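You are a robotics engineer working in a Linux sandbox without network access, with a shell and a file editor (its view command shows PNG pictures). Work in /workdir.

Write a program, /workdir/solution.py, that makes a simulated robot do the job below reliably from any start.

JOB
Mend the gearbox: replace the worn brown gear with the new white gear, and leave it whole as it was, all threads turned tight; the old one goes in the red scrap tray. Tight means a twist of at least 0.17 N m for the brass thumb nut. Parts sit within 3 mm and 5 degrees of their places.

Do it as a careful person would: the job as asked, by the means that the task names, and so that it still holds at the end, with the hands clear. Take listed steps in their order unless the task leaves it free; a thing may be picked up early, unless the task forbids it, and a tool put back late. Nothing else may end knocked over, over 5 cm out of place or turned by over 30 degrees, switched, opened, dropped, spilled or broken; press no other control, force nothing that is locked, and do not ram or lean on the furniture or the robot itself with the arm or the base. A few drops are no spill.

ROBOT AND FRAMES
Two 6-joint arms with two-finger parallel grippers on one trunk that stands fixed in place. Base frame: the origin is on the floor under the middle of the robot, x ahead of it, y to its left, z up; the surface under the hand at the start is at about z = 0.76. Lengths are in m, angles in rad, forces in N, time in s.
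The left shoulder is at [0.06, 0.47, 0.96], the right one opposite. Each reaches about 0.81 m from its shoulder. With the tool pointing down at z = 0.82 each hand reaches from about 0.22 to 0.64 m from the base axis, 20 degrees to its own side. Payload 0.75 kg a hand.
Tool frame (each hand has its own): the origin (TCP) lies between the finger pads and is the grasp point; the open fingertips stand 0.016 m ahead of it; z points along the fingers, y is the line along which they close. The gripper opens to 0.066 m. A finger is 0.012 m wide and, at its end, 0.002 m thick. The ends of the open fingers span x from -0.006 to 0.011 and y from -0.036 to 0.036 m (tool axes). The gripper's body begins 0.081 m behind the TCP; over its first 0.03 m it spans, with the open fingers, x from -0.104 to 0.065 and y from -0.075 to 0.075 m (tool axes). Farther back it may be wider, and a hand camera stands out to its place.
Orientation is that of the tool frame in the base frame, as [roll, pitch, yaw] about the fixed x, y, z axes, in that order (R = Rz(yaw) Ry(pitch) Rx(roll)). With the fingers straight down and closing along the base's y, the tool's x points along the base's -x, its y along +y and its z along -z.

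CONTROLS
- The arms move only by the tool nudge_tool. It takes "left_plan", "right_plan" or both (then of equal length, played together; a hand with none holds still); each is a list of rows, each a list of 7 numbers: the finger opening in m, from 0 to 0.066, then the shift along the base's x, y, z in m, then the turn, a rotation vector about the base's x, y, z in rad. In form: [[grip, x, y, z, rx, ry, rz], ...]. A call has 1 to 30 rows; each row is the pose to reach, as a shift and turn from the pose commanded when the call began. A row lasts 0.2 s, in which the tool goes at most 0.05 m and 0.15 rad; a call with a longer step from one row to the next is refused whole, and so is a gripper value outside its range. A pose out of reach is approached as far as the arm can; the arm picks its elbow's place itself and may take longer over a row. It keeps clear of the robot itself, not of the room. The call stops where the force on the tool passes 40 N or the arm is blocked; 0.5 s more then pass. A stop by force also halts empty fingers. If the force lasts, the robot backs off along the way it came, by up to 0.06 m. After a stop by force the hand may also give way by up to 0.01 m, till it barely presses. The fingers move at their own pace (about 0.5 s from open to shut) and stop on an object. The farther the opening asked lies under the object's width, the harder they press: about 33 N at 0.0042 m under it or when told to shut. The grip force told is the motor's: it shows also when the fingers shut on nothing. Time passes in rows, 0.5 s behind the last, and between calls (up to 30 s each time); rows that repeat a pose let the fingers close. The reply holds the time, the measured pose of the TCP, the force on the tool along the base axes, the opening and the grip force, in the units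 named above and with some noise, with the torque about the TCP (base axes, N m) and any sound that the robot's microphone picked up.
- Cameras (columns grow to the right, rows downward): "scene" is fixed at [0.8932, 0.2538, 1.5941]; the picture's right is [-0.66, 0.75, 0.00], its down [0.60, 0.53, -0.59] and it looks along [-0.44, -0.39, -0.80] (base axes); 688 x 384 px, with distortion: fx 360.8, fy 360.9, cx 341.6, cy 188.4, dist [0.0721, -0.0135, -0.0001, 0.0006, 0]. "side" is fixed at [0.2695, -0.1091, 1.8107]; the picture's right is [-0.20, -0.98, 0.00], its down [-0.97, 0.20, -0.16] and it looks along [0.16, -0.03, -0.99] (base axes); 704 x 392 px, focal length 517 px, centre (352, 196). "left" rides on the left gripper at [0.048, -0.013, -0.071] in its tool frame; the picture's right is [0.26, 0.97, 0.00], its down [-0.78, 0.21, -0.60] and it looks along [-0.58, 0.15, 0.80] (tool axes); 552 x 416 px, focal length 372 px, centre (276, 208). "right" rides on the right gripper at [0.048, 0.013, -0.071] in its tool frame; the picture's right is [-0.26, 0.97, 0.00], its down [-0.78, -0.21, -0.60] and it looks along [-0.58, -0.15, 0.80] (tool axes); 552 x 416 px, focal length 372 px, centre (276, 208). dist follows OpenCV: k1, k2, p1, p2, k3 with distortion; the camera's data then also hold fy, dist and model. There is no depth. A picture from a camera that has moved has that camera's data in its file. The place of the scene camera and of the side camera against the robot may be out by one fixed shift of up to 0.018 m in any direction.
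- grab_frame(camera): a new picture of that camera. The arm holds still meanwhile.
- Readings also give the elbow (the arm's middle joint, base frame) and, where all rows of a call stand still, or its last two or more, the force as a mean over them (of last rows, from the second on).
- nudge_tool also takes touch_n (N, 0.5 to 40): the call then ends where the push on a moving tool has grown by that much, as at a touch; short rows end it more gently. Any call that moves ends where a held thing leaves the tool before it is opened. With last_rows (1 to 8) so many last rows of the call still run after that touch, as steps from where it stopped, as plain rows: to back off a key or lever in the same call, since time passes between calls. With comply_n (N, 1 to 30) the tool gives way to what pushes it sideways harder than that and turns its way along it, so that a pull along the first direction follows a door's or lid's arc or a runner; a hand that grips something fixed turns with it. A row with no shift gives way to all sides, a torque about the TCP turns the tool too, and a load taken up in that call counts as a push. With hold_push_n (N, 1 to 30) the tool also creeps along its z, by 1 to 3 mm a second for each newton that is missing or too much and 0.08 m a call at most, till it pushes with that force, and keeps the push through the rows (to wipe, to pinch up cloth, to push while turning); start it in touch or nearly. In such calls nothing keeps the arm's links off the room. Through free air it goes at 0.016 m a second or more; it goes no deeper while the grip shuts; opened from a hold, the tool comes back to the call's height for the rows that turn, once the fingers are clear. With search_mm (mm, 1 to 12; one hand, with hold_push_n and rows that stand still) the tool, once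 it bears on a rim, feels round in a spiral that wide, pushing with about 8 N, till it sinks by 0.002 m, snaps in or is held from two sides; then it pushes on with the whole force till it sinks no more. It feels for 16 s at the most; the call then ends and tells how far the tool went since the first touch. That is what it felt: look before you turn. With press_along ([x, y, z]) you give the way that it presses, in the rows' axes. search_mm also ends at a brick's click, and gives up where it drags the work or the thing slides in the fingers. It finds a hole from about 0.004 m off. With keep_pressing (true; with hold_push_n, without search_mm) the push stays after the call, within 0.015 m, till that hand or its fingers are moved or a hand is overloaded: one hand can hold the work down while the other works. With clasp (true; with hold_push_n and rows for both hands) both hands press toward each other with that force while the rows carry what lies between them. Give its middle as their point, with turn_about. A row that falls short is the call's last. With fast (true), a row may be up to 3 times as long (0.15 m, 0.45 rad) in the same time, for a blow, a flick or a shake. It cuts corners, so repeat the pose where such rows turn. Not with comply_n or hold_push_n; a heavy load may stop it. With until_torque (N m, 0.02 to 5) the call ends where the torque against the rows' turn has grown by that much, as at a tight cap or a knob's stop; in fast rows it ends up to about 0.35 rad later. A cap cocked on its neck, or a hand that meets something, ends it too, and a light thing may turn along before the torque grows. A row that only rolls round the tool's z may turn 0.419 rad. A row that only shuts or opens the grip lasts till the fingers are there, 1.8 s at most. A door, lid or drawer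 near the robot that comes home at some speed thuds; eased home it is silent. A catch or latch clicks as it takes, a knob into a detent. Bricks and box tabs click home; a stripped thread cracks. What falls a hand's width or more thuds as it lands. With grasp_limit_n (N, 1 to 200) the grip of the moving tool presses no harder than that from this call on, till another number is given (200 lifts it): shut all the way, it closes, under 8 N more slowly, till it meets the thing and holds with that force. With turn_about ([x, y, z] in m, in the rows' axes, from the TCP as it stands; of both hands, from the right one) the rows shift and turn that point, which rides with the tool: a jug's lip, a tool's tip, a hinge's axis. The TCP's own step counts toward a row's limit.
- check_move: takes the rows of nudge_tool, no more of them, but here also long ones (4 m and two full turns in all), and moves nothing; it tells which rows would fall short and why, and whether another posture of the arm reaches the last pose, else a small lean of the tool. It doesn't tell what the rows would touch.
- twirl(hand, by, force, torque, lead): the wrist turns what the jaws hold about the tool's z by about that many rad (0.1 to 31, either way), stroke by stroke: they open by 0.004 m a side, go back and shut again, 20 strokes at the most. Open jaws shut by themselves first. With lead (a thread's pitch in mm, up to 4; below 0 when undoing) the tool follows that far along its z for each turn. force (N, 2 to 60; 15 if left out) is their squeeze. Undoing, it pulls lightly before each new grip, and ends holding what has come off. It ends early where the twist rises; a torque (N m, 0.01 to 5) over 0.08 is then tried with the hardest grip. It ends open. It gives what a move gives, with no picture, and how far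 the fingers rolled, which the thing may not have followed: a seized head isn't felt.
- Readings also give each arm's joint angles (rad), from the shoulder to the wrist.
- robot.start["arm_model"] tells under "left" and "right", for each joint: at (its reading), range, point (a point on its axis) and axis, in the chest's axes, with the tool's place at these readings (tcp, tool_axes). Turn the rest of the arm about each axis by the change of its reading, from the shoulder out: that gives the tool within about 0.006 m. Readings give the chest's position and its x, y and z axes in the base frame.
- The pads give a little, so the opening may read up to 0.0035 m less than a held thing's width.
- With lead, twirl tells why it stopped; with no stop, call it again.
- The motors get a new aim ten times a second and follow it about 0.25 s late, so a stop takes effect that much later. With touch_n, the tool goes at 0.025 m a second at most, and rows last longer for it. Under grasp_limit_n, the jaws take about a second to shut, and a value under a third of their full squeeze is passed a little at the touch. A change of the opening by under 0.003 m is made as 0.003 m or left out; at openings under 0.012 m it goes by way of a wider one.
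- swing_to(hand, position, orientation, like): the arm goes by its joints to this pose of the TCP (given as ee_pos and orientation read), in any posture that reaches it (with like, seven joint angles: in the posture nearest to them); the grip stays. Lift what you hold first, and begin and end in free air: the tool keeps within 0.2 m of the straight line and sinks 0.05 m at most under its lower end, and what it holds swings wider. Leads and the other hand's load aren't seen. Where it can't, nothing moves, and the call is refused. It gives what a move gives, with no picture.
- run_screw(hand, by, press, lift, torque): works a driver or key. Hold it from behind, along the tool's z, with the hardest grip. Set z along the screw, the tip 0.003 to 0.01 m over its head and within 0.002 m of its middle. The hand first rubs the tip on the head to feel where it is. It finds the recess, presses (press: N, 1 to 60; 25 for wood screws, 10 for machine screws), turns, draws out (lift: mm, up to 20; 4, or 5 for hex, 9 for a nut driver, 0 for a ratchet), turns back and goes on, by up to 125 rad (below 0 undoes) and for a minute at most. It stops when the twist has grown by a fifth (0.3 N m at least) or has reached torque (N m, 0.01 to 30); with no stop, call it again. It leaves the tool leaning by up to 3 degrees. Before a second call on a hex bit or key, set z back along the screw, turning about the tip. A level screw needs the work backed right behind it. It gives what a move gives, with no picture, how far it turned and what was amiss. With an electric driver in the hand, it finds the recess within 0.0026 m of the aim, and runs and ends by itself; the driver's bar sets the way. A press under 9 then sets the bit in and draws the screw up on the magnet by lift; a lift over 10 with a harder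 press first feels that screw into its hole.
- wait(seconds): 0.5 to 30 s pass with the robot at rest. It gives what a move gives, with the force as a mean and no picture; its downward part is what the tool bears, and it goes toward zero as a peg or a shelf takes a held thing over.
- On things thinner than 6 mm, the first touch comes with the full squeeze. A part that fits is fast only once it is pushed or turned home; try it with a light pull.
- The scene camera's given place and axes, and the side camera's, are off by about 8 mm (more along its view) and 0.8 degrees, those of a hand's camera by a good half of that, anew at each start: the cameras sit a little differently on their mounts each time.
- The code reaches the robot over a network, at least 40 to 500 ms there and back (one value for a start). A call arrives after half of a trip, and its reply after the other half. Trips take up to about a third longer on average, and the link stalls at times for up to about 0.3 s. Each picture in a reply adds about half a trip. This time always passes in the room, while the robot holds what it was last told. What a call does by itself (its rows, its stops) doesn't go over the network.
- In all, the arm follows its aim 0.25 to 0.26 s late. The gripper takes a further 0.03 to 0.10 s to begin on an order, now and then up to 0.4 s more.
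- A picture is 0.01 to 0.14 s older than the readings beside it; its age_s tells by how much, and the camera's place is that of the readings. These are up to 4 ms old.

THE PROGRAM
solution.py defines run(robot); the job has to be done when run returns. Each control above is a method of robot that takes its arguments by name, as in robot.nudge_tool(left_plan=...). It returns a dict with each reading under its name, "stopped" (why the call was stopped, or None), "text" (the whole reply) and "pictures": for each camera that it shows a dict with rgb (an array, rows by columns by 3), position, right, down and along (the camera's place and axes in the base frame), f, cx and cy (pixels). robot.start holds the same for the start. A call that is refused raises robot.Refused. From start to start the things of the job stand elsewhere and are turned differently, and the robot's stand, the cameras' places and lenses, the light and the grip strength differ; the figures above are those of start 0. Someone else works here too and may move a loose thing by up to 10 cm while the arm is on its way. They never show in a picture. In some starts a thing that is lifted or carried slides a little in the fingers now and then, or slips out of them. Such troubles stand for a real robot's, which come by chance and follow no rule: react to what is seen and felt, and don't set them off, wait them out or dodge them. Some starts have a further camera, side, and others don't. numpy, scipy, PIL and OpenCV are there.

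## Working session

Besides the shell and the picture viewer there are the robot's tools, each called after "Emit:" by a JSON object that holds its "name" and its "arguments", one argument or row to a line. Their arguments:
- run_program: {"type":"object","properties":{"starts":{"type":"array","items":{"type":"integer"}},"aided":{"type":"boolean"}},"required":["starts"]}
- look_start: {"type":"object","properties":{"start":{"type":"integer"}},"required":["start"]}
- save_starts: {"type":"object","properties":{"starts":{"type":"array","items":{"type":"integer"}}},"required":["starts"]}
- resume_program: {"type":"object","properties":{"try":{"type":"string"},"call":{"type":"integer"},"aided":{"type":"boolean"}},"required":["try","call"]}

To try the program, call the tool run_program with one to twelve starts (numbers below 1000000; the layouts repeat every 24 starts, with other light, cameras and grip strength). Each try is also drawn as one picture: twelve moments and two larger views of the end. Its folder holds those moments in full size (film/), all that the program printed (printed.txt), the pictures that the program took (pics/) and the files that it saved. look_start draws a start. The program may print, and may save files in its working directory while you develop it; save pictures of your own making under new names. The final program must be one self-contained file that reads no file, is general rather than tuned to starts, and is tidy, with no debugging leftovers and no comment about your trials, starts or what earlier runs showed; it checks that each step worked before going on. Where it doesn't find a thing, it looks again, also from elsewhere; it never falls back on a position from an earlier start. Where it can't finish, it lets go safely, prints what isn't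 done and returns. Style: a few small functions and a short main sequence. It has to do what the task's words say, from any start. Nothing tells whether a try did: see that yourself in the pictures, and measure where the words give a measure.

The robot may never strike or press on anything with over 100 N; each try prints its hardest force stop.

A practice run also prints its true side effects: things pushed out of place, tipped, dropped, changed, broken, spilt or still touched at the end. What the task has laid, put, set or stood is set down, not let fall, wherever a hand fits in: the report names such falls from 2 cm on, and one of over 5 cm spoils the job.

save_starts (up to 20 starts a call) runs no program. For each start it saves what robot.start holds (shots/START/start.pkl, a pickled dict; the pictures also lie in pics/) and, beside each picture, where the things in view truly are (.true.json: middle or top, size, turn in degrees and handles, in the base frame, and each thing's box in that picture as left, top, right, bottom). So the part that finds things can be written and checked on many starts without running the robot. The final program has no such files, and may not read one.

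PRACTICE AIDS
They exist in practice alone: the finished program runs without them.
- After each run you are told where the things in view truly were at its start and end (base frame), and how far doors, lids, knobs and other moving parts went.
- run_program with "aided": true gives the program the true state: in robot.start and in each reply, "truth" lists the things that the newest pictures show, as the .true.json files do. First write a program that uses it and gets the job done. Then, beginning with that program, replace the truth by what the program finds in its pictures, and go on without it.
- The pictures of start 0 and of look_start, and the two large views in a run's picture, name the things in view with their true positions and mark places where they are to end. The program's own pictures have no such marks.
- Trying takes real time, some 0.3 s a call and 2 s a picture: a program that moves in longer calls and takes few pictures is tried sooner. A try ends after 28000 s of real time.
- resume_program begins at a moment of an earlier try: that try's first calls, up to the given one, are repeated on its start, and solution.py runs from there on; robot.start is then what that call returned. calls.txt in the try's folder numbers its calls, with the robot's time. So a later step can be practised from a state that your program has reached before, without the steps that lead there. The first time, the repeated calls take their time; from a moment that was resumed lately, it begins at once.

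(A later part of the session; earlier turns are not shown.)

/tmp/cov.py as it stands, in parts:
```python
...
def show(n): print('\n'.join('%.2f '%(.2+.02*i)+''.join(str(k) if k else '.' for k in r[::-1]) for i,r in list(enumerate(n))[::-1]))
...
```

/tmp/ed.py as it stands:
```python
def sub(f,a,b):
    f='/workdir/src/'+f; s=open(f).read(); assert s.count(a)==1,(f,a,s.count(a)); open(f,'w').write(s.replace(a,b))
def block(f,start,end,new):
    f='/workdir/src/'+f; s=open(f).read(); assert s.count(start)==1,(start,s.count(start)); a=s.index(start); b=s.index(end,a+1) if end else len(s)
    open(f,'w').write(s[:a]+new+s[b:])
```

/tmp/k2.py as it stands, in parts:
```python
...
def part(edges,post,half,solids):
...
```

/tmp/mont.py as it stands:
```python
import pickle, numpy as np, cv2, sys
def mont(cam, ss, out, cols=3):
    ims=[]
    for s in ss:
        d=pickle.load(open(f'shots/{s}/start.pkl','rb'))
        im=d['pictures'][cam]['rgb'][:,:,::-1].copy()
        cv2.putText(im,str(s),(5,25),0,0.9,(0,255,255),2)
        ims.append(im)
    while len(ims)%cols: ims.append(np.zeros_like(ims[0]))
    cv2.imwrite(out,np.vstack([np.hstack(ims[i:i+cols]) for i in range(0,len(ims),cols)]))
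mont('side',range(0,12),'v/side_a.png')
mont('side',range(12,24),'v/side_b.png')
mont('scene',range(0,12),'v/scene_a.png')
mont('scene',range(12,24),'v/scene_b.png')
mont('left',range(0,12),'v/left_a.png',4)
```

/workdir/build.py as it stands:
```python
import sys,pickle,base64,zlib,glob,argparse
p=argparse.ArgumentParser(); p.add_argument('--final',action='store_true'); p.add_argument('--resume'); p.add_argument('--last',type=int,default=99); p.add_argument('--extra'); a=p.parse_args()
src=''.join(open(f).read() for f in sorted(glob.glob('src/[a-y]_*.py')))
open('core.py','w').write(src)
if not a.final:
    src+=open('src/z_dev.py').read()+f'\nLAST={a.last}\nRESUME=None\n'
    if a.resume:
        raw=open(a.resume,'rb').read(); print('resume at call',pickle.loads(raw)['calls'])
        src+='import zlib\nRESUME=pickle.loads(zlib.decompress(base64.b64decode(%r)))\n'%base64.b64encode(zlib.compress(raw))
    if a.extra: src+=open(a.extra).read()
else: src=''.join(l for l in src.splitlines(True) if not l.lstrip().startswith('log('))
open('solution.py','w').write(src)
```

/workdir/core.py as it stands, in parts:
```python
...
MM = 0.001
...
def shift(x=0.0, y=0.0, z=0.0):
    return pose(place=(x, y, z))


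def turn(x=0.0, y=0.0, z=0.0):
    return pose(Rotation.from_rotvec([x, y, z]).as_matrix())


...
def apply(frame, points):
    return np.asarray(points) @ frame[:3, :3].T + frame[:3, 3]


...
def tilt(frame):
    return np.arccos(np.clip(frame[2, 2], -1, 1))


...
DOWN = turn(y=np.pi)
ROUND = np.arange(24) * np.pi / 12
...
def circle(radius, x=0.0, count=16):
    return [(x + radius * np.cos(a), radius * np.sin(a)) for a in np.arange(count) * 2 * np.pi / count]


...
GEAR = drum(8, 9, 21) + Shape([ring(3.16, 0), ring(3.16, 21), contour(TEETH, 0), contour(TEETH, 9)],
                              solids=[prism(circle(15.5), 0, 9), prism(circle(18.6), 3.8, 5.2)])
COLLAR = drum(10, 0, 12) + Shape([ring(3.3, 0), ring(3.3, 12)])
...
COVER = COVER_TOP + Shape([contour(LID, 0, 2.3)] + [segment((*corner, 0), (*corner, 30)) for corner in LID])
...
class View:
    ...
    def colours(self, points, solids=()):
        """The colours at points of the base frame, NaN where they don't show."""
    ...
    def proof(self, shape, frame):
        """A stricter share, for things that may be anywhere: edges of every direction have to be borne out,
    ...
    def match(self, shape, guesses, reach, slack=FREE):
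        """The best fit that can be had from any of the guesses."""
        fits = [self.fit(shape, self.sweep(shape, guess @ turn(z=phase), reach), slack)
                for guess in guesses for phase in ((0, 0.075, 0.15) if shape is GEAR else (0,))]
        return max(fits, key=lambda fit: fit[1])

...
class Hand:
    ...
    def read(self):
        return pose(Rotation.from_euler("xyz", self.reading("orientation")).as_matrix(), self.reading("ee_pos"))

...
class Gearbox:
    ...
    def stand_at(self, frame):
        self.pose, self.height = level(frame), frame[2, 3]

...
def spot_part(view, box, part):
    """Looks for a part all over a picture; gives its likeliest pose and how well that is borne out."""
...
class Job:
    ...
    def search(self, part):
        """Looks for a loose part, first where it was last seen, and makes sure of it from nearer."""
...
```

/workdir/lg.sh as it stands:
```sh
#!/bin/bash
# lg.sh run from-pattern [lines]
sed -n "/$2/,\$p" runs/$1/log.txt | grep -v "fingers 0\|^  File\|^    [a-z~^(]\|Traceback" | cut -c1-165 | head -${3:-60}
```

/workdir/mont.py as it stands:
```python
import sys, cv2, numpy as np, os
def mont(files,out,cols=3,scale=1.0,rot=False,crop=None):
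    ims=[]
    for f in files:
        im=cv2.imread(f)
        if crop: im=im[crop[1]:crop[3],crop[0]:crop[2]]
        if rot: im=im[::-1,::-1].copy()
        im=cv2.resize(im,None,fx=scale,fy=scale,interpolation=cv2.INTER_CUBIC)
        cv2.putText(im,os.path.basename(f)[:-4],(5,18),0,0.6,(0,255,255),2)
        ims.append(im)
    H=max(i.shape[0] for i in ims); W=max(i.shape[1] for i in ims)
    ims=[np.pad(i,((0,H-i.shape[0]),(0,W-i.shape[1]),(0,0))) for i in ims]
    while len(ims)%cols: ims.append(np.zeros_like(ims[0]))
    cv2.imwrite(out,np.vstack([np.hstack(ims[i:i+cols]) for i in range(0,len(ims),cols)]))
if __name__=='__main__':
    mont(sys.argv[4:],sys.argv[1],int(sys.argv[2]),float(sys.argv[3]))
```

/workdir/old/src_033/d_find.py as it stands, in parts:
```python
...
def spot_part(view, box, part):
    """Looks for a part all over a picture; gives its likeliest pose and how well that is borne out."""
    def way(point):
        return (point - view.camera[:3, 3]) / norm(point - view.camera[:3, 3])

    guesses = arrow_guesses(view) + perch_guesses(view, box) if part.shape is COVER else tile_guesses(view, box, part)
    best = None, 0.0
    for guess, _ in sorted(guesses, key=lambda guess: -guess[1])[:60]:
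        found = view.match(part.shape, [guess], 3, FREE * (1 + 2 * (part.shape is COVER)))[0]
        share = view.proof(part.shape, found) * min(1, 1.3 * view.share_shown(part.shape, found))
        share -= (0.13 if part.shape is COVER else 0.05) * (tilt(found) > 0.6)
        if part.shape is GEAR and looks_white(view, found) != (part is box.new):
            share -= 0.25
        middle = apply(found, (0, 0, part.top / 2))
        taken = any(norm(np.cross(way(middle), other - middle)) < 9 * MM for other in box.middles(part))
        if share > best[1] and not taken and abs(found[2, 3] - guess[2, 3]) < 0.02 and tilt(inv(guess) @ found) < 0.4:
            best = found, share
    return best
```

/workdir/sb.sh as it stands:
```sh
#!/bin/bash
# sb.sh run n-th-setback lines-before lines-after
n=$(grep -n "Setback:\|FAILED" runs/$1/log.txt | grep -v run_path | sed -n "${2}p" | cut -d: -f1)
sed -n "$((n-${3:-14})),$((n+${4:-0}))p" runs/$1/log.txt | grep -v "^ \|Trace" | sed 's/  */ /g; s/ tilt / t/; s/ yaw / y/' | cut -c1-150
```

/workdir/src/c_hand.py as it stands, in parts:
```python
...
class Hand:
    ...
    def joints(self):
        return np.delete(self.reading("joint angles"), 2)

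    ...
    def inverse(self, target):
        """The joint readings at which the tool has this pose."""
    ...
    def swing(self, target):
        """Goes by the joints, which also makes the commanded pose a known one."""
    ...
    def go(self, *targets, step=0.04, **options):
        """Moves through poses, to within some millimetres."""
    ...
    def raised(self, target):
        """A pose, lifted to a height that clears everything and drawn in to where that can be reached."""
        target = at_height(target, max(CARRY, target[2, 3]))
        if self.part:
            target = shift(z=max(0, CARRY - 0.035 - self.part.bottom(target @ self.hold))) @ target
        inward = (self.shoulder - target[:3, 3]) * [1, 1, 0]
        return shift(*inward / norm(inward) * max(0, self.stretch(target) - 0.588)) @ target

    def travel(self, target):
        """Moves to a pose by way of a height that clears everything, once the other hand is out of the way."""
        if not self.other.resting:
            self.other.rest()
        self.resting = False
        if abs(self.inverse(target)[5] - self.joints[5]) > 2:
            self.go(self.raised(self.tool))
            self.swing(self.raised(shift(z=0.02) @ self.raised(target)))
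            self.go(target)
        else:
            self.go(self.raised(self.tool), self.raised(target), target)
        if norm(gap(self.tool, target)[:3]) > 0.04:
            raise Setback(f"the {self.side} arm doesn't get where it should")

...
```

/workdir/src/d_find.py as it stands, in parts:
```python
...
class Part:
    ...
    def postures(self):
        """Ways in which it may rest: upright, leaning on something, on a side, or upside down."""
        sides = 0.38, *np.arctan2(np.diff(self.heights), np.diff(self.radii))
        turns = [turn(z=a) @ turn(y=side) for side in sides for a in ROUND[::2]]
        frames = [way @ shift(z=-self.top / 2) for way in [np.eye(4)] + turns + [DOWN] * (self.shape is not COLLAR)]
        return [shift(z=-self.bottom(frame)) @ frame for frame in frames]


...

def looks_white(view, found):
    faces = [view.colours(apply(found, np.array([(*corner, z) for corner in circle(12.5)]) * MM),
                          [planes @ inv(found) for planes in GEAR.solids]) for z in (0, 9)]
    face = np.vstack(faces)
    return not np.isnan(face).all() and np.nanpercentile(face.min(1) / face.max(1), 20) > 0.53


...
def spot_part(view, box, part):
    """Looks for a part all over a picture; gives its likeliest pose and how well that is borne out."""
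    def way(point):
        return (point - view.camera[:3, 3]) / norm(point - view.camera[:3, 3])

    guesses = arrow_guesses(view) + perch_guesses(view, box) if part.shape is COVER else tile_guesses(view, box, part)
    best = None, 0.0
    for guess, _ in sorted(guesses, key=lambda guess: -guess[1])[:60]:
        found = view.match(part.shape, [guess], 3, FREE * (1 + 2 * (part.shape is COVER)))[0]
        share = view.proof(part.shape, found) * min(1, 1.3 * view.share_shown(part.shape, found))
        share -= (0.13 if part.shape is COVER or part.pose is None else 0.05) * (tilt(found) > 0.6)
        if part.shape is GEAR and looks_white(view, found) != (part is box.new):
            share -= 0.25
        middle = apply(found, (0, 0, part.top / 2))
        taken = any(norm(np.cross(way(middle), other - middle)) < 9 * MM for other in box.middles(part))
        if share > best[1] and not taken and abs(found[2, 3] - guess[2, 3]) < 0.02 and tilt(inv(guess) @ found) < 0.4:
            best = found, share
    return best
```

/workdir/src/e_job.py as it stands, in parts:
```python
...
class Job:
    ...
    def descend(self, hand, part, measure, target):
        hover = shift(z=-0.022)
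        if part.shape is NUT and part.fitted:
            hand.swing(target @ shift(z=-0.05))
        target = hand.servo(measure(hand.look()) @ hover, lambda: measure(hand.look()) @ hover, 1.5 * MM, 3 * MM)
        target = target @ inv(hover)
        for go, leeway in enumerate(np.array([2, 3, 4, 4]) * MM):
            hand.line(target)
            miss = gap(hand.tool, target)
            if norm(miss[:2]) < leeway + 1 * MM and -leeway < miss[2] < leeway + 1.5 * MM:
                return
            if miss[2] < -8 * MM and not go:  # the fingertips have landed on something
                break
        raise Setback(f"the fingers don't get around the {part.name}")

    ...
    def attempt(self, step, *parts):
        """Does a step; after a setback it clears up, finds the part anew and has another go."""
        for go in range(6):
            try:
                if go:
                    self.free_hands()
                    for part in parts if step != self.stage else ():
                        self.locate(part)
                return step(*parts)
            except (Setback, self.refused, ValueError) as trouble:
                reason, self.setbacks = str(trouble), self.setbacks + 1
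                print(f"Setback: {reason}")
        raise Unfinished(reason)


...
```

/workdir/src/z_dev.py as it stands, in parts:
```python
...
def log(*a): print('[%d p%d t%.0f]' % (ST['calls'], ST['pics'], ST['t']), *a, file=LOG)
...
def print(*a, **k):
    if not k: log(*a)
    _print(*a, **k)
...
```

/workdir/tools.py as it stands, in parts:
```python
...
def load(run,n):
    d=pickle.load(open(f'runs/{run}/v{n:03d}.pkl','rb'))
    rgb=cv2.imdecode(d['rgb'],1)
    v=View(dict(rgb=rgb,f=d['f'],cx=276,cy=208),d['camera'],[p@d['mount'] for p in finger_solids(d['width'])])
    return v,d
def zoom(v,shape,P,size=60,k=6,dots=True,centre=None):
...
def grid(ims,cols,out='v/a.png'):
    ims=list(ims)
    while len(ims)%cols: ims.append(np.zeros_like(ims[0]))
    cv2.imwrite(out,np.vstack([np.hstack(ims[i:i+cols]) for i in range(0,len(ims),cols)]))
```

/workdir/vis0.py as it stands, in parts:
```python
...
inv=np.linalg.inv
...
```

```bash
cd /workdir && ./lg.sh 035_start63 "STEP 1 " 50 | cut -c1-165 | head -42; echo; ./lg.sh 035_start58 "STEP 1 " 20 | cut -c1-165
```

```text
[34 p17 t59] STEP 1 stage new gear real 108 cpu 14
[37 p18 t67]       spot new gear 0.33 at [696.2 120.  761.4] tilt 1.6
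[39 p19 t76]       spot new gear 0.61 at [335.3 105.5 772.8] tilt 1.6
[41 p20 t85]       spot new gear 0.76 at [337.7 104.9 770.8] tilt 1.1
[41 p20 t85]    FOUND new gear [337.68 104.87 770.77] tilt 1 G [-205.   -239.28  -73.94]
[41 p20 t85]   spot new gear [ 386. -389.  760.]
[41 p20 t85]   spot new gear [320. -20. 760.]
[41 p20 t85]    PLAN 0.31 left tilt 1 7.636709604344979 [ 52.12  29.92 100.05   1.95  42.57  -7.09]
[43 p21 t97]       track GEAR 0.83 at [338.1 104.9 770. ] tilt 1.4 yaw 2.8
[44 p21 t100]     settle miss [ 0.2  1.7 -1.1] l W [336.6 110.1 819.5] z[ 3.4 -6.3] F[ 0.5 -2.1  3.2] w36.0
[45 p22 t100]       track GEAR 0.82 at [339.2 104.3 769.2] tilt 1.1 yaw 2.6
[46 p22 t103]     settle miss [1.4 0.9 0.6] l W [338.7 109.  820.4] z[ 3.7 -6.6] F[-1.8  1.6  2.4] w36.0
[47 p23 t103]       track GEAR 0.77 at [339.2 104.1 769.3] tilt 0.9 yaw 2.7
[48 p23 t106]     line miss [-0.3  1.7 -3.1] l W [338.4 107.1 795. ] z[ 3.4 -6.4] F[-2.9  4.4  4.2] w36.0
[49 p23 t107]     grip l W [339.  105.5 795.2] z[ 3.7 -6.7] F[ 1.2 -0.8  3. ] w9.5 ff 32.8
[49 p23 t107] Setback: the fingers missed the new gear
[50 p23 t109]     grip l W [338.9 105.1 795.2] z[ 3.6 -6.9] F[ 0.6 -1.2  0.4] w36.4 ff 0.0
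[51 p23 t112]     line miss [-0.6  0.1 -0.6] l W [335.8 110.  834.2] z[ 3.6 -6.6] F[ 4.5 -3.9 -4. ] w36.4
[53 p24 t114]       spot new gear 0.61 at [338.7 100.3 779.7] tilt 179.3
[55 p25 t123]       spot new gear 0.78 at [341.2  98.6 779.4] tilt 179.0
[55 p25 t123]    FOUND new gear [341.16  98.64 779.43] tilt 179 G [-199.44 -234.81  -65.29]
[55 p25 t123]   spot new gear [ 386. -389.  760.]
[55 p25 t123]   spot new gear [320. -20. 760.]
[55 p25 t123]    PLAN 6.30 right tilt 179 36.77183519894984 [64.   47.52 77.93 -4.36 18.79  4.27]
[58 p26 t145]       track GEAR 0.69 at [342.   94.8 777.1] tilt 179.7 yaw -177.7
[59 p26 t148]     settle miss [ 3.5 -1.3  0.6] r W [335.6  75.8 800.6] z[16.9 30. ] F[2.  1.9 4.9] w52.2
[60 p27 t148]       track GEAR 0.65 at [342.3  95.2 776.9] tilt 179.8 yaw -177.6
[61 p27 t152]     settle miss [-3.  -0.6 -2.5] r W [329.5  76.9 797.3] z[16.3 30.1] F[1.4 0.6 2.4] w52.2
[62 p28 t152]       track GEAR 0.63 at [342.   95.2 777. ] tilt 179.9 yaw -177.4
[63 p28 t155]     settle miss [0.9 0.  0.6] r W [333.1  77.4 800.4] z[16.5 29.8] F[2.4 3.4 2.5] w52.2
[64 p29 t155]       track GEAR 0.61 at [342.1  95.3 776.9] tilt 179.8 yaw -177.5
[65 p29 t158]     line miss [0.8 2.8 5.2] r W [339.5  91.9 787.2] z[16.5 30.4] F[ -5.1 -12.4   5.2] w51.8
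[66 p29 t159]     line miss [1.5 2.7 5.4] r W [340.2  91.8 787.4] z[16.7 30.6] F[2.6 7.3 1.2] w52.2
[67 p29 t161]     line miss [1.3 2.4 5.3] r W [340.   91.4 787.3] z[16.6 30.5] F[-1.   1.6  2.8] w52.2
[68 p29 t163]     line miss [1.4 2.2 5.3] r W [340.1  91.2 787.3] z[16.9 30.3] F[1.9 1.5 2.6] w52.2
[68 p29 t163] Setback: the fingers don't get around the new gear
[69 p29 t164]     grip r W [337.9  92.4 787. ] z[16.7 30.3] F[1.7 2.5 2.4] w61.9 ff 0.3
[70 p29 t167]     line miss [2.2 0.3 2.7] r W [328.5  71.5 821.6] z[16.6 30. ] F[ 4.2 10.8 -5.2] w61.9
[73 p30 t176]       spot new gear 0.61 at [339.8 100.3 769. ] tilt 1.1
[75 p31 t183]       spot new gear 0.70 at [341.   99.7 770.9] tilt 0.4
[75 p31 t183]    FOUND new gear [340.96  99.72 770.85] tilt 0 G [-200.47 -235.18  -73.86]
[75 p31 t183]   spot new gear [ 386. -389.  760.]

[34 p17 t67] STEP 1 stage new gear real 128 cpu 18
[37 p18 t75]       spot new gear 0.64 at [352.5  94.6 768. ] tilt 3.1
[39 p19 t84]       spot new gear 0.65 at [359.2  99.  779.3] tilt 176.5
[39 p19 t84]    FOUND new gear [359.19  98.95 779.27] tilt 177 G [-253.96  -86.15  -62.79]
[39 p19 t84]   spot new gear [ 365. -413.  760.]
[39 p19 t84]   spot new gear [269. -95. 760.]
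[39 p19 t84]    PLAN 6.02 right tilt 177 39.13584601674557 [ 65.15  48.85  75.5  -24.73  18.15  38.38]
[42 p20 t110]       track GEAR 0.65 at [370.3  96.  776.8] tilt 179.9 yaw 175.9
[43 p20 t114]     settle miss [-0.6  1.4  0. ] r W [355.6  79.3 797.4] z[23.6 30.8] F[-0.3  1.4  2. ] w51.9
[44 p21 t114]       track GEAR 0.60 at [370.8  96.6 776.4] tilt 179.9 yaw 175.9
[45 p21 t117]     line miss [-2.8  4.   5.4] r W [363.   94.2 786.1] z[23.7 31.1] F[ -6.2 -11.2   9.1] w51.9
[46 p21 t118]     line miss [-0.5  3.1  5.7] r W [365.3  93.4 786.4] z[23.9 30.9] F[-3.6 -6.3  4.3] w52.2
[47 p21 t120]     line miss [1.6 2.  5.5] r W [367.4  92.3 786.2] z[24.2 30.9] F[-2.4 -2.7  4.5] w51.9
[48 p21 t122]     line miss [2.  1.9 5.7] r W [367.8  92.1 786.4] z[23.9 31. ] F[-0.7  2.5  3.5] w51.9
[48 p21 t122] Setback: the fingers don't get around the new gear
[49 p21 t123]     grip r W [367.1  92.5 786.5] z[23.9 31. ] F[0.2 3.4 2.6] w61.8 ff 0.1
[50 p21 t126]     line miss [ 3.4 -2.   2. ] r W [353.7  68.8 817.8] z[24.1 30.6] F[ 6.1 11.8 -5.8] w61.8
[53 p22 t135]       spot new gear 0.66 at [356.4  93.7 772.9] tilt 4.2
[55 p23 t145]       spot new gear 0.77 at [360.7  99.5 770.9] tilt 3.6
[55 p23 t145]    FOUND new gear [360.66  99.53 770.93] tilt 4 G [-254.42  -84.63  -71.13]
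```

```bash
cd /workdir && grep -n "swing" runs/035_start64/calls.txt | tail -4 | cut -c1-330; python - <<'E'
import pickle,numpy as np
np.set_printoptions(precision=2,suppress=True)
d=pickle.load(open('/workdir/runs/035_start64/moves.pkl','rb'))
for m in d[-6:]: print(m['call'],m['q0'],m['q1'])
E
python mont.py v/a.png 3 0.55 runs/035_start63/o02[2345].jpg runs/035_start58/o01[89].jpg; ./sb.sh 035_start61 1 14 1 | cut -c1-150;  ./sb.sh 035_start59 3 7 1 | cut -c1-150
```

```text
86:86 188.2 s swing_to
100:100 211.4 s swing_to
128:128 295.9 s swing_to
162:162 348.0 s swing_to
155 [ 0.65  0.8   0.56 -0.01  1.43 -2.16] [ 0.65  0.76  0.63 -0.01  1.41 -2.16]
158 [ 0.65  0.74  0.67 -0.01  1.39 -2.16] [ 0.65  0.77  0.54 -0.01  1.49 -2.16]
159 [ 0.65  0.77  0.54 -0.01  1.49 -2.16] [ 0.65  0.69  0.67 -0.01  1.42 -2.16]
164 [-0.03  0.85  1.13  0.3   1.72  0.41] [-0.04  0.93  1.12  0.3   1.67  0.38]
167 [-0.04  0.94  1.11  0.3   1.67  0.38] [-0.06  0.97  0.94  0.3   1.81  0.39]
170 [-0.06  0.97  0.94  0.3   1.81  0.39] [-0.08  1.07  0.64  0.3   2.01  0.43]
[157 p46 t327] hold [ 1.68 0.15 23.1 ] t[ 0.05 -0.01]
[158 p46 t331] line miss [ 0.8 -0.5 3.3] r W [ 460.4 -392.2 783.3] z[0.3 0.1] F[-5.2 0.1 8.6] w23.0
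[159 p46 t333] send {'hold_push_n': 1, 'press_along': [0, 0, -1]} r W [ 460.4 -392.2 783.3] z[0.4 0.1] F[-1.4 0.9 2.2] w23.0 M[-0.01 -0.02 0. ] q6 -0.
[160 p46 t335] grip r W [ 460.5 -392.7 783.3] z[0.4 0. ] F[-1.1 0.3 1.3] w46.0 ff 0.0
[161 p46 t338] line miss [3.1 0.6 0.8] r W [ 463.4 -392.1 824.1] z[0.4 0.2] F[ 0.3 1.9 -5.4] w46.0
[162 p47 t338] track NUT 0.87 at [ 458.6 -391.9 760.4] t0.6 y89.7
[162 p47 t338] STEP 4 take_off thumb nut real 644 cpu 44
[164 p48 t342] track box 0.91 at [481.8 -73.2 843.8] t0.0 y-91.2
[167 p49 t346] track box 0.91 at [482.4 -73.5 844. ] y-91.1 
[168 p49 t350] settle miss [-2.4 -2.2 -4.7] r G [-38.3 -7.4 42.4] z[-8.8 7.7] F[-3.5 -3.1 0.5] w46.0
[169 p50 t350] track box 0.85 at [482.3 -73.7 843.9] y-91.3 
[170 p50 t353] settle miss [-0.1 1.3 -0.2] r G [-41.8 -5.1 46.9] z[-9.2 8.8] F[-8.1 -8.9 0.3] w46.0
[171 p51 t353] track box 0.90 at [482.5 -73.6 843.9] y-91.2 
[172 p51 t357] line miss [0.5 2.3 8.2] r G [-46.4 -1.3 33.9] z[-10. 9.] F[0.2 2. 3. ] w46.0
[172 p51 t357] Setback: the fingers don't get around the thumb nut
[173 p51 t358] grip r G [-45.8 -1.7 30.4] z[-9.9 9. ] F[2. 3.1 3.1] w56.2 ff 0.1
[77 p32 t166] line miss [ 2.5 -0.6 -6.5] r W [234.8 113.4 835.4] z[31.3 17.9] F[ 3. 14.5 -4.9] w61.9
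[80 p33 t174] spot new gear 0.49 at [276. 116.8 782.1] t130.1
[82 p34 t182] spot new gear 0.61 at [274.7 118.1 778.8] t130.2
[82 p34 t182] FOUND new gear [274.72 118.14 778.84] t130 G [-210.63 -187.63 -64.79]
[82 p34 t182] spot new gear [ 425. -392. 760.]
[82 p34 t182] spot new gear [320. -20. 760.]
[82 p34 t182] PLAN 4.08 right t130 32.820317544005405 [ 78.29 53.52 63.54 -35.88 45.65 -107.05]
[84 p34 t205] Setback: the right arm doesn't get where it should
[85 p34 t208] grip r W [ 259.5 -102.8 970. ] z[14.2 17.8] F[-1.4 -2.5 -1.3] w61.9 ff 0.1
```

View /workdir/v/a.png

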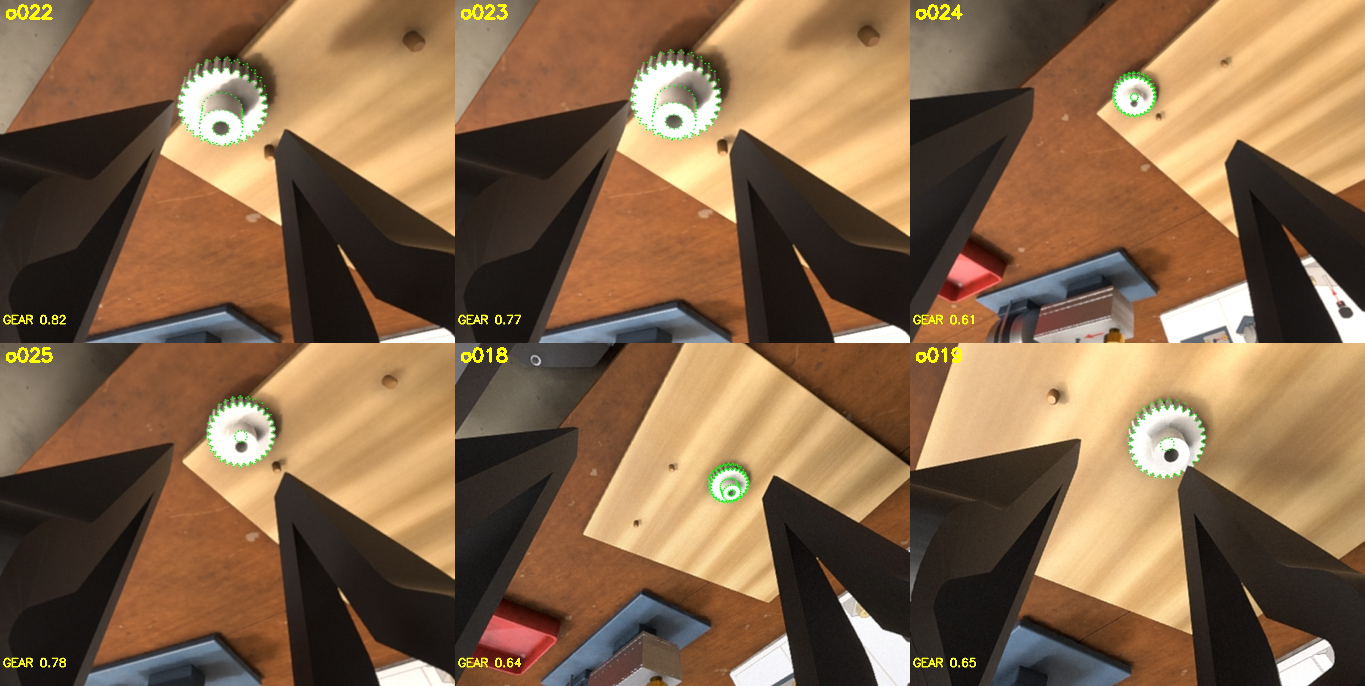

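```bash
cd /workdir && sed -n 1,40p tools.py; grep -H "spot \(new\|worn\) gear 0.[5-9].* tilt 1[67][0-9]" runs/0{27,28,31,34,35}*/log.txt | cut -c6-110
```

```text
import pickle,cv2,numpy as np
from core import *
np.set_printoptions(precision=2,suppress=True,linewidth=170)
def load(run,n):
    d=pickle.load(open(f'runs/{run}/v{n:03d}.pkl','rb'))
    rgb=cv2.imdecode(d['rgb'],1)
    v=View(dict(rgb=rgb,f=d['f'],cx=276,cy=208),d['camera'],[p@d['mount'] for p in finger_solids(d['width'])])
    return v,d
def zoom(v,shape,P,size=60,k=6,dots=True,centre=None):
    c=v.pixel(apply(inv(v.camera)@P,np.array([centre if centre is not None else (0,0,0.01)])))[0].astype(int)
    pad=np.pad(v.rgb,((200,200),(200,200),(0,0)))
    im=pad[c[1]-size+200:c[1]+size+200,c[0]-size+200:c[0]+size+200,::-1]
    im=cv2.resize(im,None,fx=k,fy=k,interpolation=cv2.INTER_CUBIC)
    if dots:
        pts,spot,normal=v.edges(shape,inv(v.camera)@P)
        found,trust=v.nearest_edges(spot,normal,2)
        good=(abs(((found-spot)*normal).sum(1))<0.8)&(trust>0.3)
        for u,g in zip(spot,good): cv2.circle(im,tuple((((u-c+size+.5)*k-.5)*16).astype(int)),24,(0,200,0) if g else (255,0,255),-1,cv2.LINE_AA,4)
    return im
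def grid(ims,cols,out='v/a.png'):
    ims=list(ims)
    while len(ims)%cols: ims.append(np.zeros_like(ims[0]))
    cv2.imwrite(out,np.vstack([np.hstack(ims[i:i+cols]) for i in range(0,len(ims),cols)]))
027_start30/log.txt:[356 p102 t706]       spot new gear 0.62 at [340.5 -27.5 771.2] tilt 178.9
034_start210/log.txt:[39 p19 t79]       spot new gear 0.64 at [402.5 129.7 778. ] tilt 176.8
035_start58/log.txt:[39 p19 t84]       spot new gear 0.65 at [359.2  99.  779.3] tilt 176.5
035_start63/log.txt:[53 p24 t114]       spot new gear 0.61 at [338.7 100.3 779.7] tilt 179.3
035_start63/log.txt:[55 p25 t123]       spot new gear 0.78 at [341.2  98.6 779.4] tilt 179.0
```

```bash
cd /workdir && cat > /tmp/t5.py <<'E'
import sys; sys.path.insert(0,'/workdir')
from tools import *
import core
ims=[]
for run,n in [('027_start30',102),('034_start210',19),('035_start58',19),('035_start63',24),('035_start63',25),('035_start63',20),('035_start63',19),('035_start59',34)]:
    v,d=load(run,n); box=Gearbox(); box.stand_at(d['box']); part=box.new; part.pose=np.eye(4)
    P,s=spot_part(v,box,part)
    Q,s2=v.match(GEAR,[P@shift(z=.009)@DOWN],3)
    out=[]
    for F in (P,Q):
        sol=[pl@inv(F) for pl in GEAR.solids]
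        bore=v.colours(apply(F,np.array([(0,0,0),(0,0,.021)])),sol)
        out.append('tilt %.0f proof %.2f bore %s'%(np.degrees(tilt(F)),v.proof(GEAR,F),bore.max(1)))
    print(run,n,'%.2f'%s,out)
    ims.append(zoom(v,GEAR,P,50,3))
grid(ims,4)
E
python /tmp/t5.py
```

```text
027_start30 102 0.62 ['tilt 179 proof 0.67 bore [238.  nan]', 'tilt 1 proof 0.60 bore [ nan 146.]']
034_start210 19 0.64 ['tilt 177 proof 0.69 bore [238.  nan]', 'tilt 3 proof 0.65 bore [nan 94.]']
035_start58 19 0.73 ['tilt 177 proof 0.78 bore [258.  nan]', 'tilt 4 proof 0.79 bore [nan 62.]']
035_start63 24 0.61 ['tilt 179 proof 0.66 bore [259.  nan]', 'tilt 1 proof 0.61 bore [ nan 103.]']
035_start63 25 0.78 ['tilt 179 proof 0.83 bore [258.  nan]', 'tilt 1 proof 0.77 bore [nan 89.]']
035_start63 20 0.77 ['tilt 179 proof 0.82 bore [259.  nan]', 'tilt 1 proof 0.78 bore [nan 92.]']
035_start63 19 0.61 ['tilt 2 proof 0.61 bore [nan 87.]', 'tilt 178 proof 0.61 bore [259.  nan]']
035_start59 34 0.61 ['tilt 130 proof 0.66 bore [95. nan]', 'tilt 50 proof 0.49 bore [nan 89.]']
```

View /workdir/v/a.png

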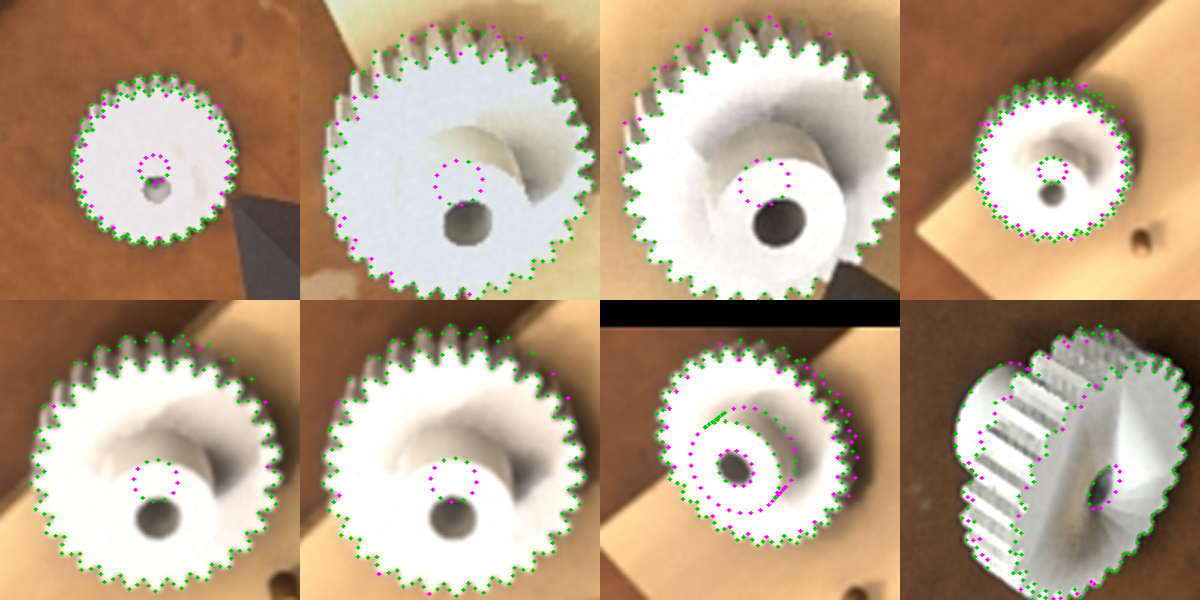

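```bash
cd /workdir && ./lg.sh 035_start63 "STEP 1 " 66 | sed -n '43,60p' | cut -c1-165; python - <<'E'
import sys; sys.path.insert(0,'/workdir')
from tools import *
import glob,re
for r in sorted(glob.glob('runs/03[45]*')):
    d=pickle.load(open(r+'/state01.pkl','rb')); L=open(r+'/log.txt').read()
    s=re.search(r'STEP 1 .*?STEP 2',L,re.S)[0]
    w=re.findall(r'grip (.) W .* w([\d.]+) ff 3',s); h=re.findall(r'hold (\[.*?\])',s)
    print(r[5:],d['hands'][1]['side'],d['hands'][1]['mount'][:3,3]*1000,d['hands'][0]['mount'][:3,3]*1000,w[:2],h[:1])
E
```

```text
[75 p31 t183]   spot new gear [320. -20. 760.]
[75 p31 t183]    PLAN 0.36 left tilt 0 8.299064158507962 [54.26 30.72 98.61 -4.62 43.14 23.62]
[77 p32 t194]       track GEAR 0.83 at [342.2  99.  769.7] tilt 1.1 yaw 2.4
[78 p32 t197]     settle miss [ 0.5  0.8 -0. ] l W [339.3 102.  820.2] z[ 6.2 -4.2] F[ 2.6 -1.9  3.9] w36.0
[79 p33 t197]       track GEAR 0.84 at [343.4  98.4 769.2] tilt 1.3 yaw 2.4
[80 p33 t200]     settle miss [ 0.7  0.3 -0.8] l W [340.7 100.9 819. ] z[ 6.2 -4. ] F[ 0.6 -1.2  3.1] w36.0
[81 p34 t200]       track GEAR 0.83 at [343.4  98.2 768.9] tilt 1.3 yaw 2.4
[82 p34 t202]     line miss [-0.3 -1.4  1.9] l W [342.1  97.5 799.6] z[ 5.9 -3.9] F[-2.9  4.3  3.2] w36.0
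[83 p34 t204]     grip l W [342.3  97.5 799.7] z[ 6.  -3.9] F[-3.2  3.9  2.9] w13.6 ff 32.7
[84 p35 t204]       fit GEAR 0.77 at [343.4  96.4 768.7] tilt 1.2 yaw 2.7
[84 p35 t204]     hold [ 2.37 -0.39 30.89] tilt [-8.37  0.16]
[85 p35 t206]     line miss [ 2.1 -0.8 -0.9] l W [344.4  96.7 818.8] z[ 6.4 -3.9] F[ 0.  -0.8 -5.6] w13.6
[87 p36 t209]       fit GEAR 0.86 at [327.9 -28.4 808.5] tilt 2.3 yaw -29.5
[87 p36 t209]     hold [ 2.12 -0.18 31.36] tilt [-8.25  0.25]
[88 p36 t213]     line miss [-4.   1.2  0.7] l W [315.1 -16.6 800. ] z[ 3.  -7.8] F[ 1.7 -2.2  2.8] w13.6
[89 p36 t214]     send {'hold_push_n': 1, 'press_along': [0, 0, -1]} l W [314.7 -15.8 795.3] z[ 3.  -7.7] F[ 0.8 -0.8  3.7] w13.6 M[0.1  0.09 0.05] q6 0.10
[90 p36 t216]     grip l W [314.9 -16.3 794.8] z[ 3.2 -7.8] F[ 2.2 -2.6  3.1] w45.8 ff 0.2
[91 p36 t219]     line miss [-0.3  0.2  0.8] l W [312.4 -10.6 835.2] z[ 3.2 -7.5] F[ 0.8 -1.2 -4.5] w45.8
034_start200 left [ 52.16 -13.22 -71.18] [ 48.14  18.3  -73.04] [('l', '14.7')] ['[ 3.06 -0.07 29.96]']
034_start201 left [ 52.32  -9.28 -73.06] [ 49.43  11.22 -68.98] [('l', '14.7')] ['[ 2.54 -0.03 29.63]']
034_start202 left [ 49.71 -14.27 -65.78] [ 48.26  15.94 -70.53] [('l', '14.1')] ['[ 7.88 -0.17 29.72]']
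034_start203 left [ 51.67 -12.4  -75.54] [ 45.04  17.67 -69.45] [('l', '14.2')] ['[ 1.53  0.1  29.01]']
034_start204 left [ 40.86 -16.   -67.32] [ 45.86  12.   -63.49] [('l', '14.0')] ['[ 4.56 -0.24 30.44]']
034_start205 left [ 43.61  -9.51 -69.26] [ 42.99   9.98 -69.51] [('l', '13.8')] ['[-0.85 -0.06 27.34]']
034_start206 left [ 42.7  -10.29 -67.  ] [ 52.19  14.44 -80.51] [('l', '14.0')] ['[ 2.56 -0.05 28.56]']
034_start207 left [ 47.2  -13.36 -75.21] [ 55.57  17.23 -73.28] [('l', '14.7')] ['[ 0.99  0.16 30.18]']
034_start208 left [ 49.04 -17.57 -74.48] [ 45.31  14.06 -72.63] [('l', '14.6')] ['[ 2.79 -0.07 29.96]']
034_start209 left [ 43.43 -18.01 -68.14] [ 45.24   8.34 -73.51] [('l', '13.9')] ['[ 1.26 -0.15 27.49]']
034_start210 left [ 44.51 -12.93 -71.89] [ 53.24  11.67 -77.58] [('l', '14.7')] ['[ 2.19 -0.09 28.36]']
034_start211 right [ 50.64  17.32 -71.92] [ 53.46 -10.72 -60.84] [] []
035_start56 left [ 51.09 -16.49 -70.26] [ 42.33  18.26 -63.37] [('l', '14.4'), ('l', '13.7')] ['[ 3.61 -0.16 30.46]']
035_start57 left [ 44.59 -15.46 -59.75] [ 48.16   9.16 -71.92] [('l', '14.0')] ['[-2.19  0.16 26.15]']
035_start58 left [ 51.27 -11.56 -75.77] [ 51.93  17.67 -72.04] [('l', '13.9'), ('l', '13.9')] ['[ 6.46  0.02 31.45]']
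035_start59 left [ 45.55 -14.71 -74.18] [ 50.66  10.34 -65.63] [('l', '14.5'), ('r', '33.6')] ['[ 3.97 -0.1  29.04]']
035_start60 left [ 48.34 -12.55 -72.95] [ 53.55   8.8  -67.4 ] [('l', '13.9')] ['[ 3.3   0.08 32.  ]']
035_start61 left [ 51.74 -14.39 -69.02] [ 51.04   9.64 -73.43] [('l', '13.7')] ['[ 2.33 -0.08 28.81]']
035_start62 left [ 46.33 -13.27 -66.4 ] [ 46.8   10.88 -68.41] [('l', '14.1')] ['[ 3.57  0.01 30.58]']
035_start63 left [ 49.85 -12.65 -71.01] [ 48.42  11.7  -70.49] [('l', '9.5'), ('l', '13.6')] ['[ 2.37 -0.39 30.89]']
035_start64 left [ 53.76 -13.47 -76.56] [ 45.19  14.98 -69.7 ] [('l', '12.5')] ['[-2.15 -0.1  27.99]']
035_start65 left [ 50.49 -10.36 -71.68] [ 44.85  11.52 -68.8 ] [('r', '14.7'), ('r', '14.7')] ['[ 3.45 -0.12 30.57]']
035_start67 right [ 52.54  13.54 -74.95] [ 52.02 -13.1  -75.55] [] []
035_start70 right [ 44.83  11.25 -67.76] [ 51.09  -7.15 -72.32] [] []
```

```bash
cd /workdir && sed -n '82,86p' runs/035_start59/calls.txt | cut -c1-250; ./lg.sh 035_start59 "STEP 1 " 140 | grep "PLAN\|Setback\|FOUND\|STOP" | cut -c1-170
```

```text
82 182.1 s grab_frame
83 201.7 s nudge_tool
84 205.3 s nudge_tool
85 207.5 s nudge_tool
86 210.8 s nudge_tool
[39 p19 t76]    FOUND new gear [320.16 150.21 768.61] tilt 2 G [-240.42 -140.67  -75.03]
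[39 p19 t76]    PLAN 0.32 left tilt 2 10.349413065634854 [ 51.04  22.6  114.67  -0.47  32.43  -0.85]
[51 p23 t102] Setback: the new gear slipped out of the fingers
[59 p25 t120]    FOUND new gear [274.79 118.27 778.95] tilt 130 G [-210.76 -187.56  -64.69]
[59 p25 t120]    PLAN 3.69 right tilt 130 38.62966288207384 [ 79.76  52.78  67.76 -46.41  42.6   83.38]
[75 p32 t161] Setback: the fingers don't get around the new gear
[82 p34 t182]    FOUND new gear [274.72 118.14 778.84] tilt 130 G [-210.63 -187.63  -64.79]
[82 p34 t182]    PLAN 4.08 right tilt 130 32.820317544005405 [  78.29   53.52   63.54  -35.88   45.65 -107.05]
[84 p34 t205] Setback: the right arm doesn't get where it should
[93 p36 t227]    FOUND new gear [274.68 117.97 778.69] tilt 130 G [-210.46 -187.68  -64.94]
[93 p36 t227]    PLAN 4.16 right tilt 130 30.09965483299286 [ 72.6   48.31  73.   -15.01  29.58  49.96]
[119 p45 t299]    FOUND new gear [ 412.41 -395.91  779.06] tilt 130 G [309.58 -75.42 -64.58]
[119 p45 t299]    PLAN 4.10 right tilt 130 29.501452895033825 [ 23.71  16.71 137.31 -79.84  19.96  96.76]
[141 p53 t362]    FOUND new gear [ 436.98 -387.59  760.22] tilt 0 G [302.47 -50.46 -83.41]
```

```bash
cd /workdir && cat > /tmp/e3.py <<'E'
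import sys; sys.path.insert(0,'/tmp')
from ed import *
sub('d_find.py','share -= (0.13 if part.shape is COVER or part.pose is None else 0.05) * (tilt(found) > 0.6)','share -= (0.13 if part.shape is COVER else 0.05) * (tilt(found) > 0.6)')
block('d_find.py','def looks_white(view, found):','TILE = ','''def gear_belied(view, found, white):
    """Whether the colours speak against a gear's fit: it is the other gear, or there is no bore where one should show."""
    solids = [planes @ inv(found) for planes in GEAR.solids]
    face = view.colours(apply(found, np.array([(*corner, z) for corner in circle(12.5) for z in (0, 9)]) * MM), solids)
    seems_white = not np.isnan(face).all() and np.nanpercentile(face.min(1) / face.max(1), 20) > 0.53
    return seems_white != white or view.colours(found[None, :3, 3], solids).min() > 180


''')
sub('d_find.py','looks_white(view, found) != (part is box.new):','gear_belied(view, found, part is box.new):')
sub('c_hand.py','''        if abs(self.inverse(target)[5] - self.joints[5]) > 2:
            self.go(self.raised(self.tool))
            self.swing(self.raised(shift(z=0.02) @ self.raised(target)))
            self.go(target)
        else:
            self.go(self.raised(self.tool), self.raised(target), target)
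''','''        for _ in range(3):  # a long turn could go the wrong way round, so the wrist rolls first
            high, way = self.raised(self.tool), self.inverse(target) - self.joints
            if abs(way[5]) > max(0.5, 2.3 - abs(way[0])):
                self.go(high, high @ turn(z=-self.sign * np.clip(way[5], -2.5, 2.5)))
        self.go(self.raised(self.tool), self.raised(target), target)
''')
sub('e_job.py','''        for go, leeway in enumerate(np.array([2, 3, 4, 4]) * MM):
''','''        shortfall = 0
        for leeway in np.array([2, 3, 4, 4]) * MM:
''')
sub('e_job.py','''            if miss[2] < -8 * MM and not go:  # the fingertips have landed on something
''','''            shortfall += max(0, -miss[2])
            if shortfall > 14 * MM:  # the fingertips have landed on something
''')
sub('e_job.py','for go in range(6):','for go in range(8):')
E
python /tmp/e3.py; sed -n '/^def gear_belied/,/^TILE/p' src/d_find.py; python build.py; python /tmp/t5.py | cut -c1-90; cat drop.py
```

```text
def gear_belied(view, found, white):
    """Whether the colours speak against a gear's fit: it is the other gear, or there is no bore where one should show."""
    solids = [planes @ inv(found) for planes in GEAR.solids]
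    face = view.colours(apply(found, np.array([(*corner, z) for corner in circle(12.5) for z in (0, 9)]) * MM), solids)
    seems_white = not np.isnan(face).all() and np.nanpercentile(face.min(1) / face.max(1), 20) > 0.53
    return seems_white != white or view.colours(found[None, :3, 3], solids).min() > 180


TILE = np.array([shift(x * MM, y * MM) for x in range(-24, 25, 3) for y in range(-24, 25, 3)])
027_start30 102 0.37 ['tilt 179 proof 0.67 bore [238.  nan]', 'tilt 1 proof 0.60 bore [ na
034_start210 19 0.63 ['tilt 3 proof 0.63 bore [nan 94.]', 'tilt 177 proof 0.69 bore [238. 
035_start58 19 0.48 ['tilt 177 proof 0.78 bore [258.  nan]', 'tilt 4 proof 0.79 bore [nan 
035_start63 24 0.61 ['tilt 1 proof 0.61 bore [ nan 103.]', 'tilt 179 proof 0.66 bore [259.
035_start63 25 0.77 ['tilt 1 proof 0.77 bore [nan 89.]', 'tilt 179 proof 0.82 bore [258.  
035_start63 20 0.76 ['tilt 1 proof 0.76 bore [nan 92.]', 'tilt 179 proof 0.81 bore [259.  
035_start63 19 0.61 ['tilt 2 proof 0.61 bore [nan 87.]', 'tilt 178 proof 0.61 bore [259.  
035_start59 34 0.61 ['tilt 130 proof 0.66 bore [95. nan]', 'tilt 50 proof 0.49 bore [nan 8
import random, zlib
CHOICE=list(range(2,14)); COUNT=3
_attempt = Job.attempt
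def attempt(s, step, *parts):
    ST['step'] = ST.get('step', (RESUME['step'] if RESUME else 0) - 1) + 1
    if 'rng' not in ST:
        ST['rng'] = random.Random(zlib.crc32(next(iter(s.hand.robot.start['pictures'].values()))['rgb'].tobytes()))
        ST['drops'] = set(ST['rng'].sample(CHOICE, COUNT)); log('DROPS', ST['drops'])
    ST['armed'] = ST['step'] in ST['drops']
    return _attempt(s, step, *parts)
Job.attempt = attempt
_go = Hand.go
def go(s, *targets, **k):
    if not (s.part and ST.get('armed')): return _go(s, *targets, **k)
    rows = [STILL]
    for t in targets: rows += ramp(rows[-1], s.way_to(t), 0.04)
    rows = rows[1:28]
    if len(rows) < 4: return _go(s, *targets, **k)
    ST['armed'] = False; n = ST['rng'].randint(1, len(rows) - 1); part = s.part; s.part = None
    s.send(rows[:n + 1] + rows[n:n + 1], [0] * n + [0.066] * 2); s.part = part
    print('DROP', part.name, 'step', ST['step'], 'at', np.round(s.tool[:3, 3] * 1000), 'G', np.round(apply(inv(ST['job'].box.pose), s.tool[:3, 3]) * 1000))
    s.grip(0)
Hand.go = go
```

```bash
cd /workdir && cat > /tmp/e4.py <<'E'
import sys; sys.path.insert(0,'/tmp')
from ed import *
block('d_find.py','def gear_belied(view, found, white):','TILE = ','''def looks_white(view, found):
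    face = view.colours(apply(found, np.array([(*corner, z) for corner in circle(12.5) for z in (0, 9)]) * MM),
                        [planes @ inv(found) for planes in GEAR.solids])
    return not np.isnan(face).all() and np.nanpercentile(face.min(1) / face.max(1), 20) > 0.53


''')
sub('d_find.py','gear_belied(view, found, part is box.new):','looks_white(view, found) != (part is box.new):')
sub('d_find.py','''        share = view.proof(part.shape, found) * min(''','''        if part.shape is GEAR and tilt(found) > 2.8 and view.colours(found[None, :3, 3]).min() > 170:
            guess = found @ shift(z=9 * MM) @ DOWN  # no dark bore in the middle of its face: the hub is on top
            found = view.match(GEAR, [guess], 3)[0]
        share = view.proof(part.shape, found) * min(''')
sub('d_find.py','''        turns = [turn(z=a) @ turn(y=side) for side in sides for a in ROUND[::2]]
        frames = [way @ shift(z=-self.top / 2) for way in [np.eye(4)] + turns + [DOWN] * (self.shape is not COLLAR)]
''','''        turns = [turn(), turn(z=np.pi / 28)] + [turn(z=a) @ turn(y=side) for side in sides for a in ROUND[::2]]
        frames = [way @ shift(z=-self.top / 2) for way in turns + [DOWN] * (self.shape is not COLLAR)]
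''')
E
python /tmp/e4.py; python build.py; python /tmp/t5.py | cut -c1-90; sed -e 's/CHOICE=list(range(2,14)); COUNT=3/CHOICE=list(range(7,14)); COUNT=2/' drop.py > drop4.py; python build.py --extra drop4.py
```

```text
027_start30 102 0.60 ['tilt 1 proof 0.60 bore [ nan 146.]', 'tilt 179 proof 0.67 bore [238
034_start210 19 0.65 ['tilt 3 proof 0.65 bore [nan 94.]', 'tilt 176 proof 0.69 bore [238. 
035_start58 19 0.79 ['tilt 4 proof 0.79 bore [nan 62.]', 'tilt 176 proof 0.78 bore [258.  
035_start63 24 0.61 ['tilt 1 proof 0.61 bore [ nan 103.]', 'tilt 179 proof 0.66 bore [259.
035_start63 25 0.77 ['tilt 1 proof 0.77 bore [nan 89.]', 'tilt 179 proof 0.82 bore [258.  
035_start63 20 0.78 ['tilt 1 proof 0.78 bore [nan 92.]', 'tilt 179 proof 0.81 bore [259.  
035_start63 19 0.62 ['tilt 2 proof 0.62 bore [nan 87.]', 'tilt 178 proof 0.62 bore [259.  
035_start59 34 0.61 ['tilt 130 proof 0.66 bore [95. nan]', 'tilt 50 proof 0.49 bore [nan 8
```

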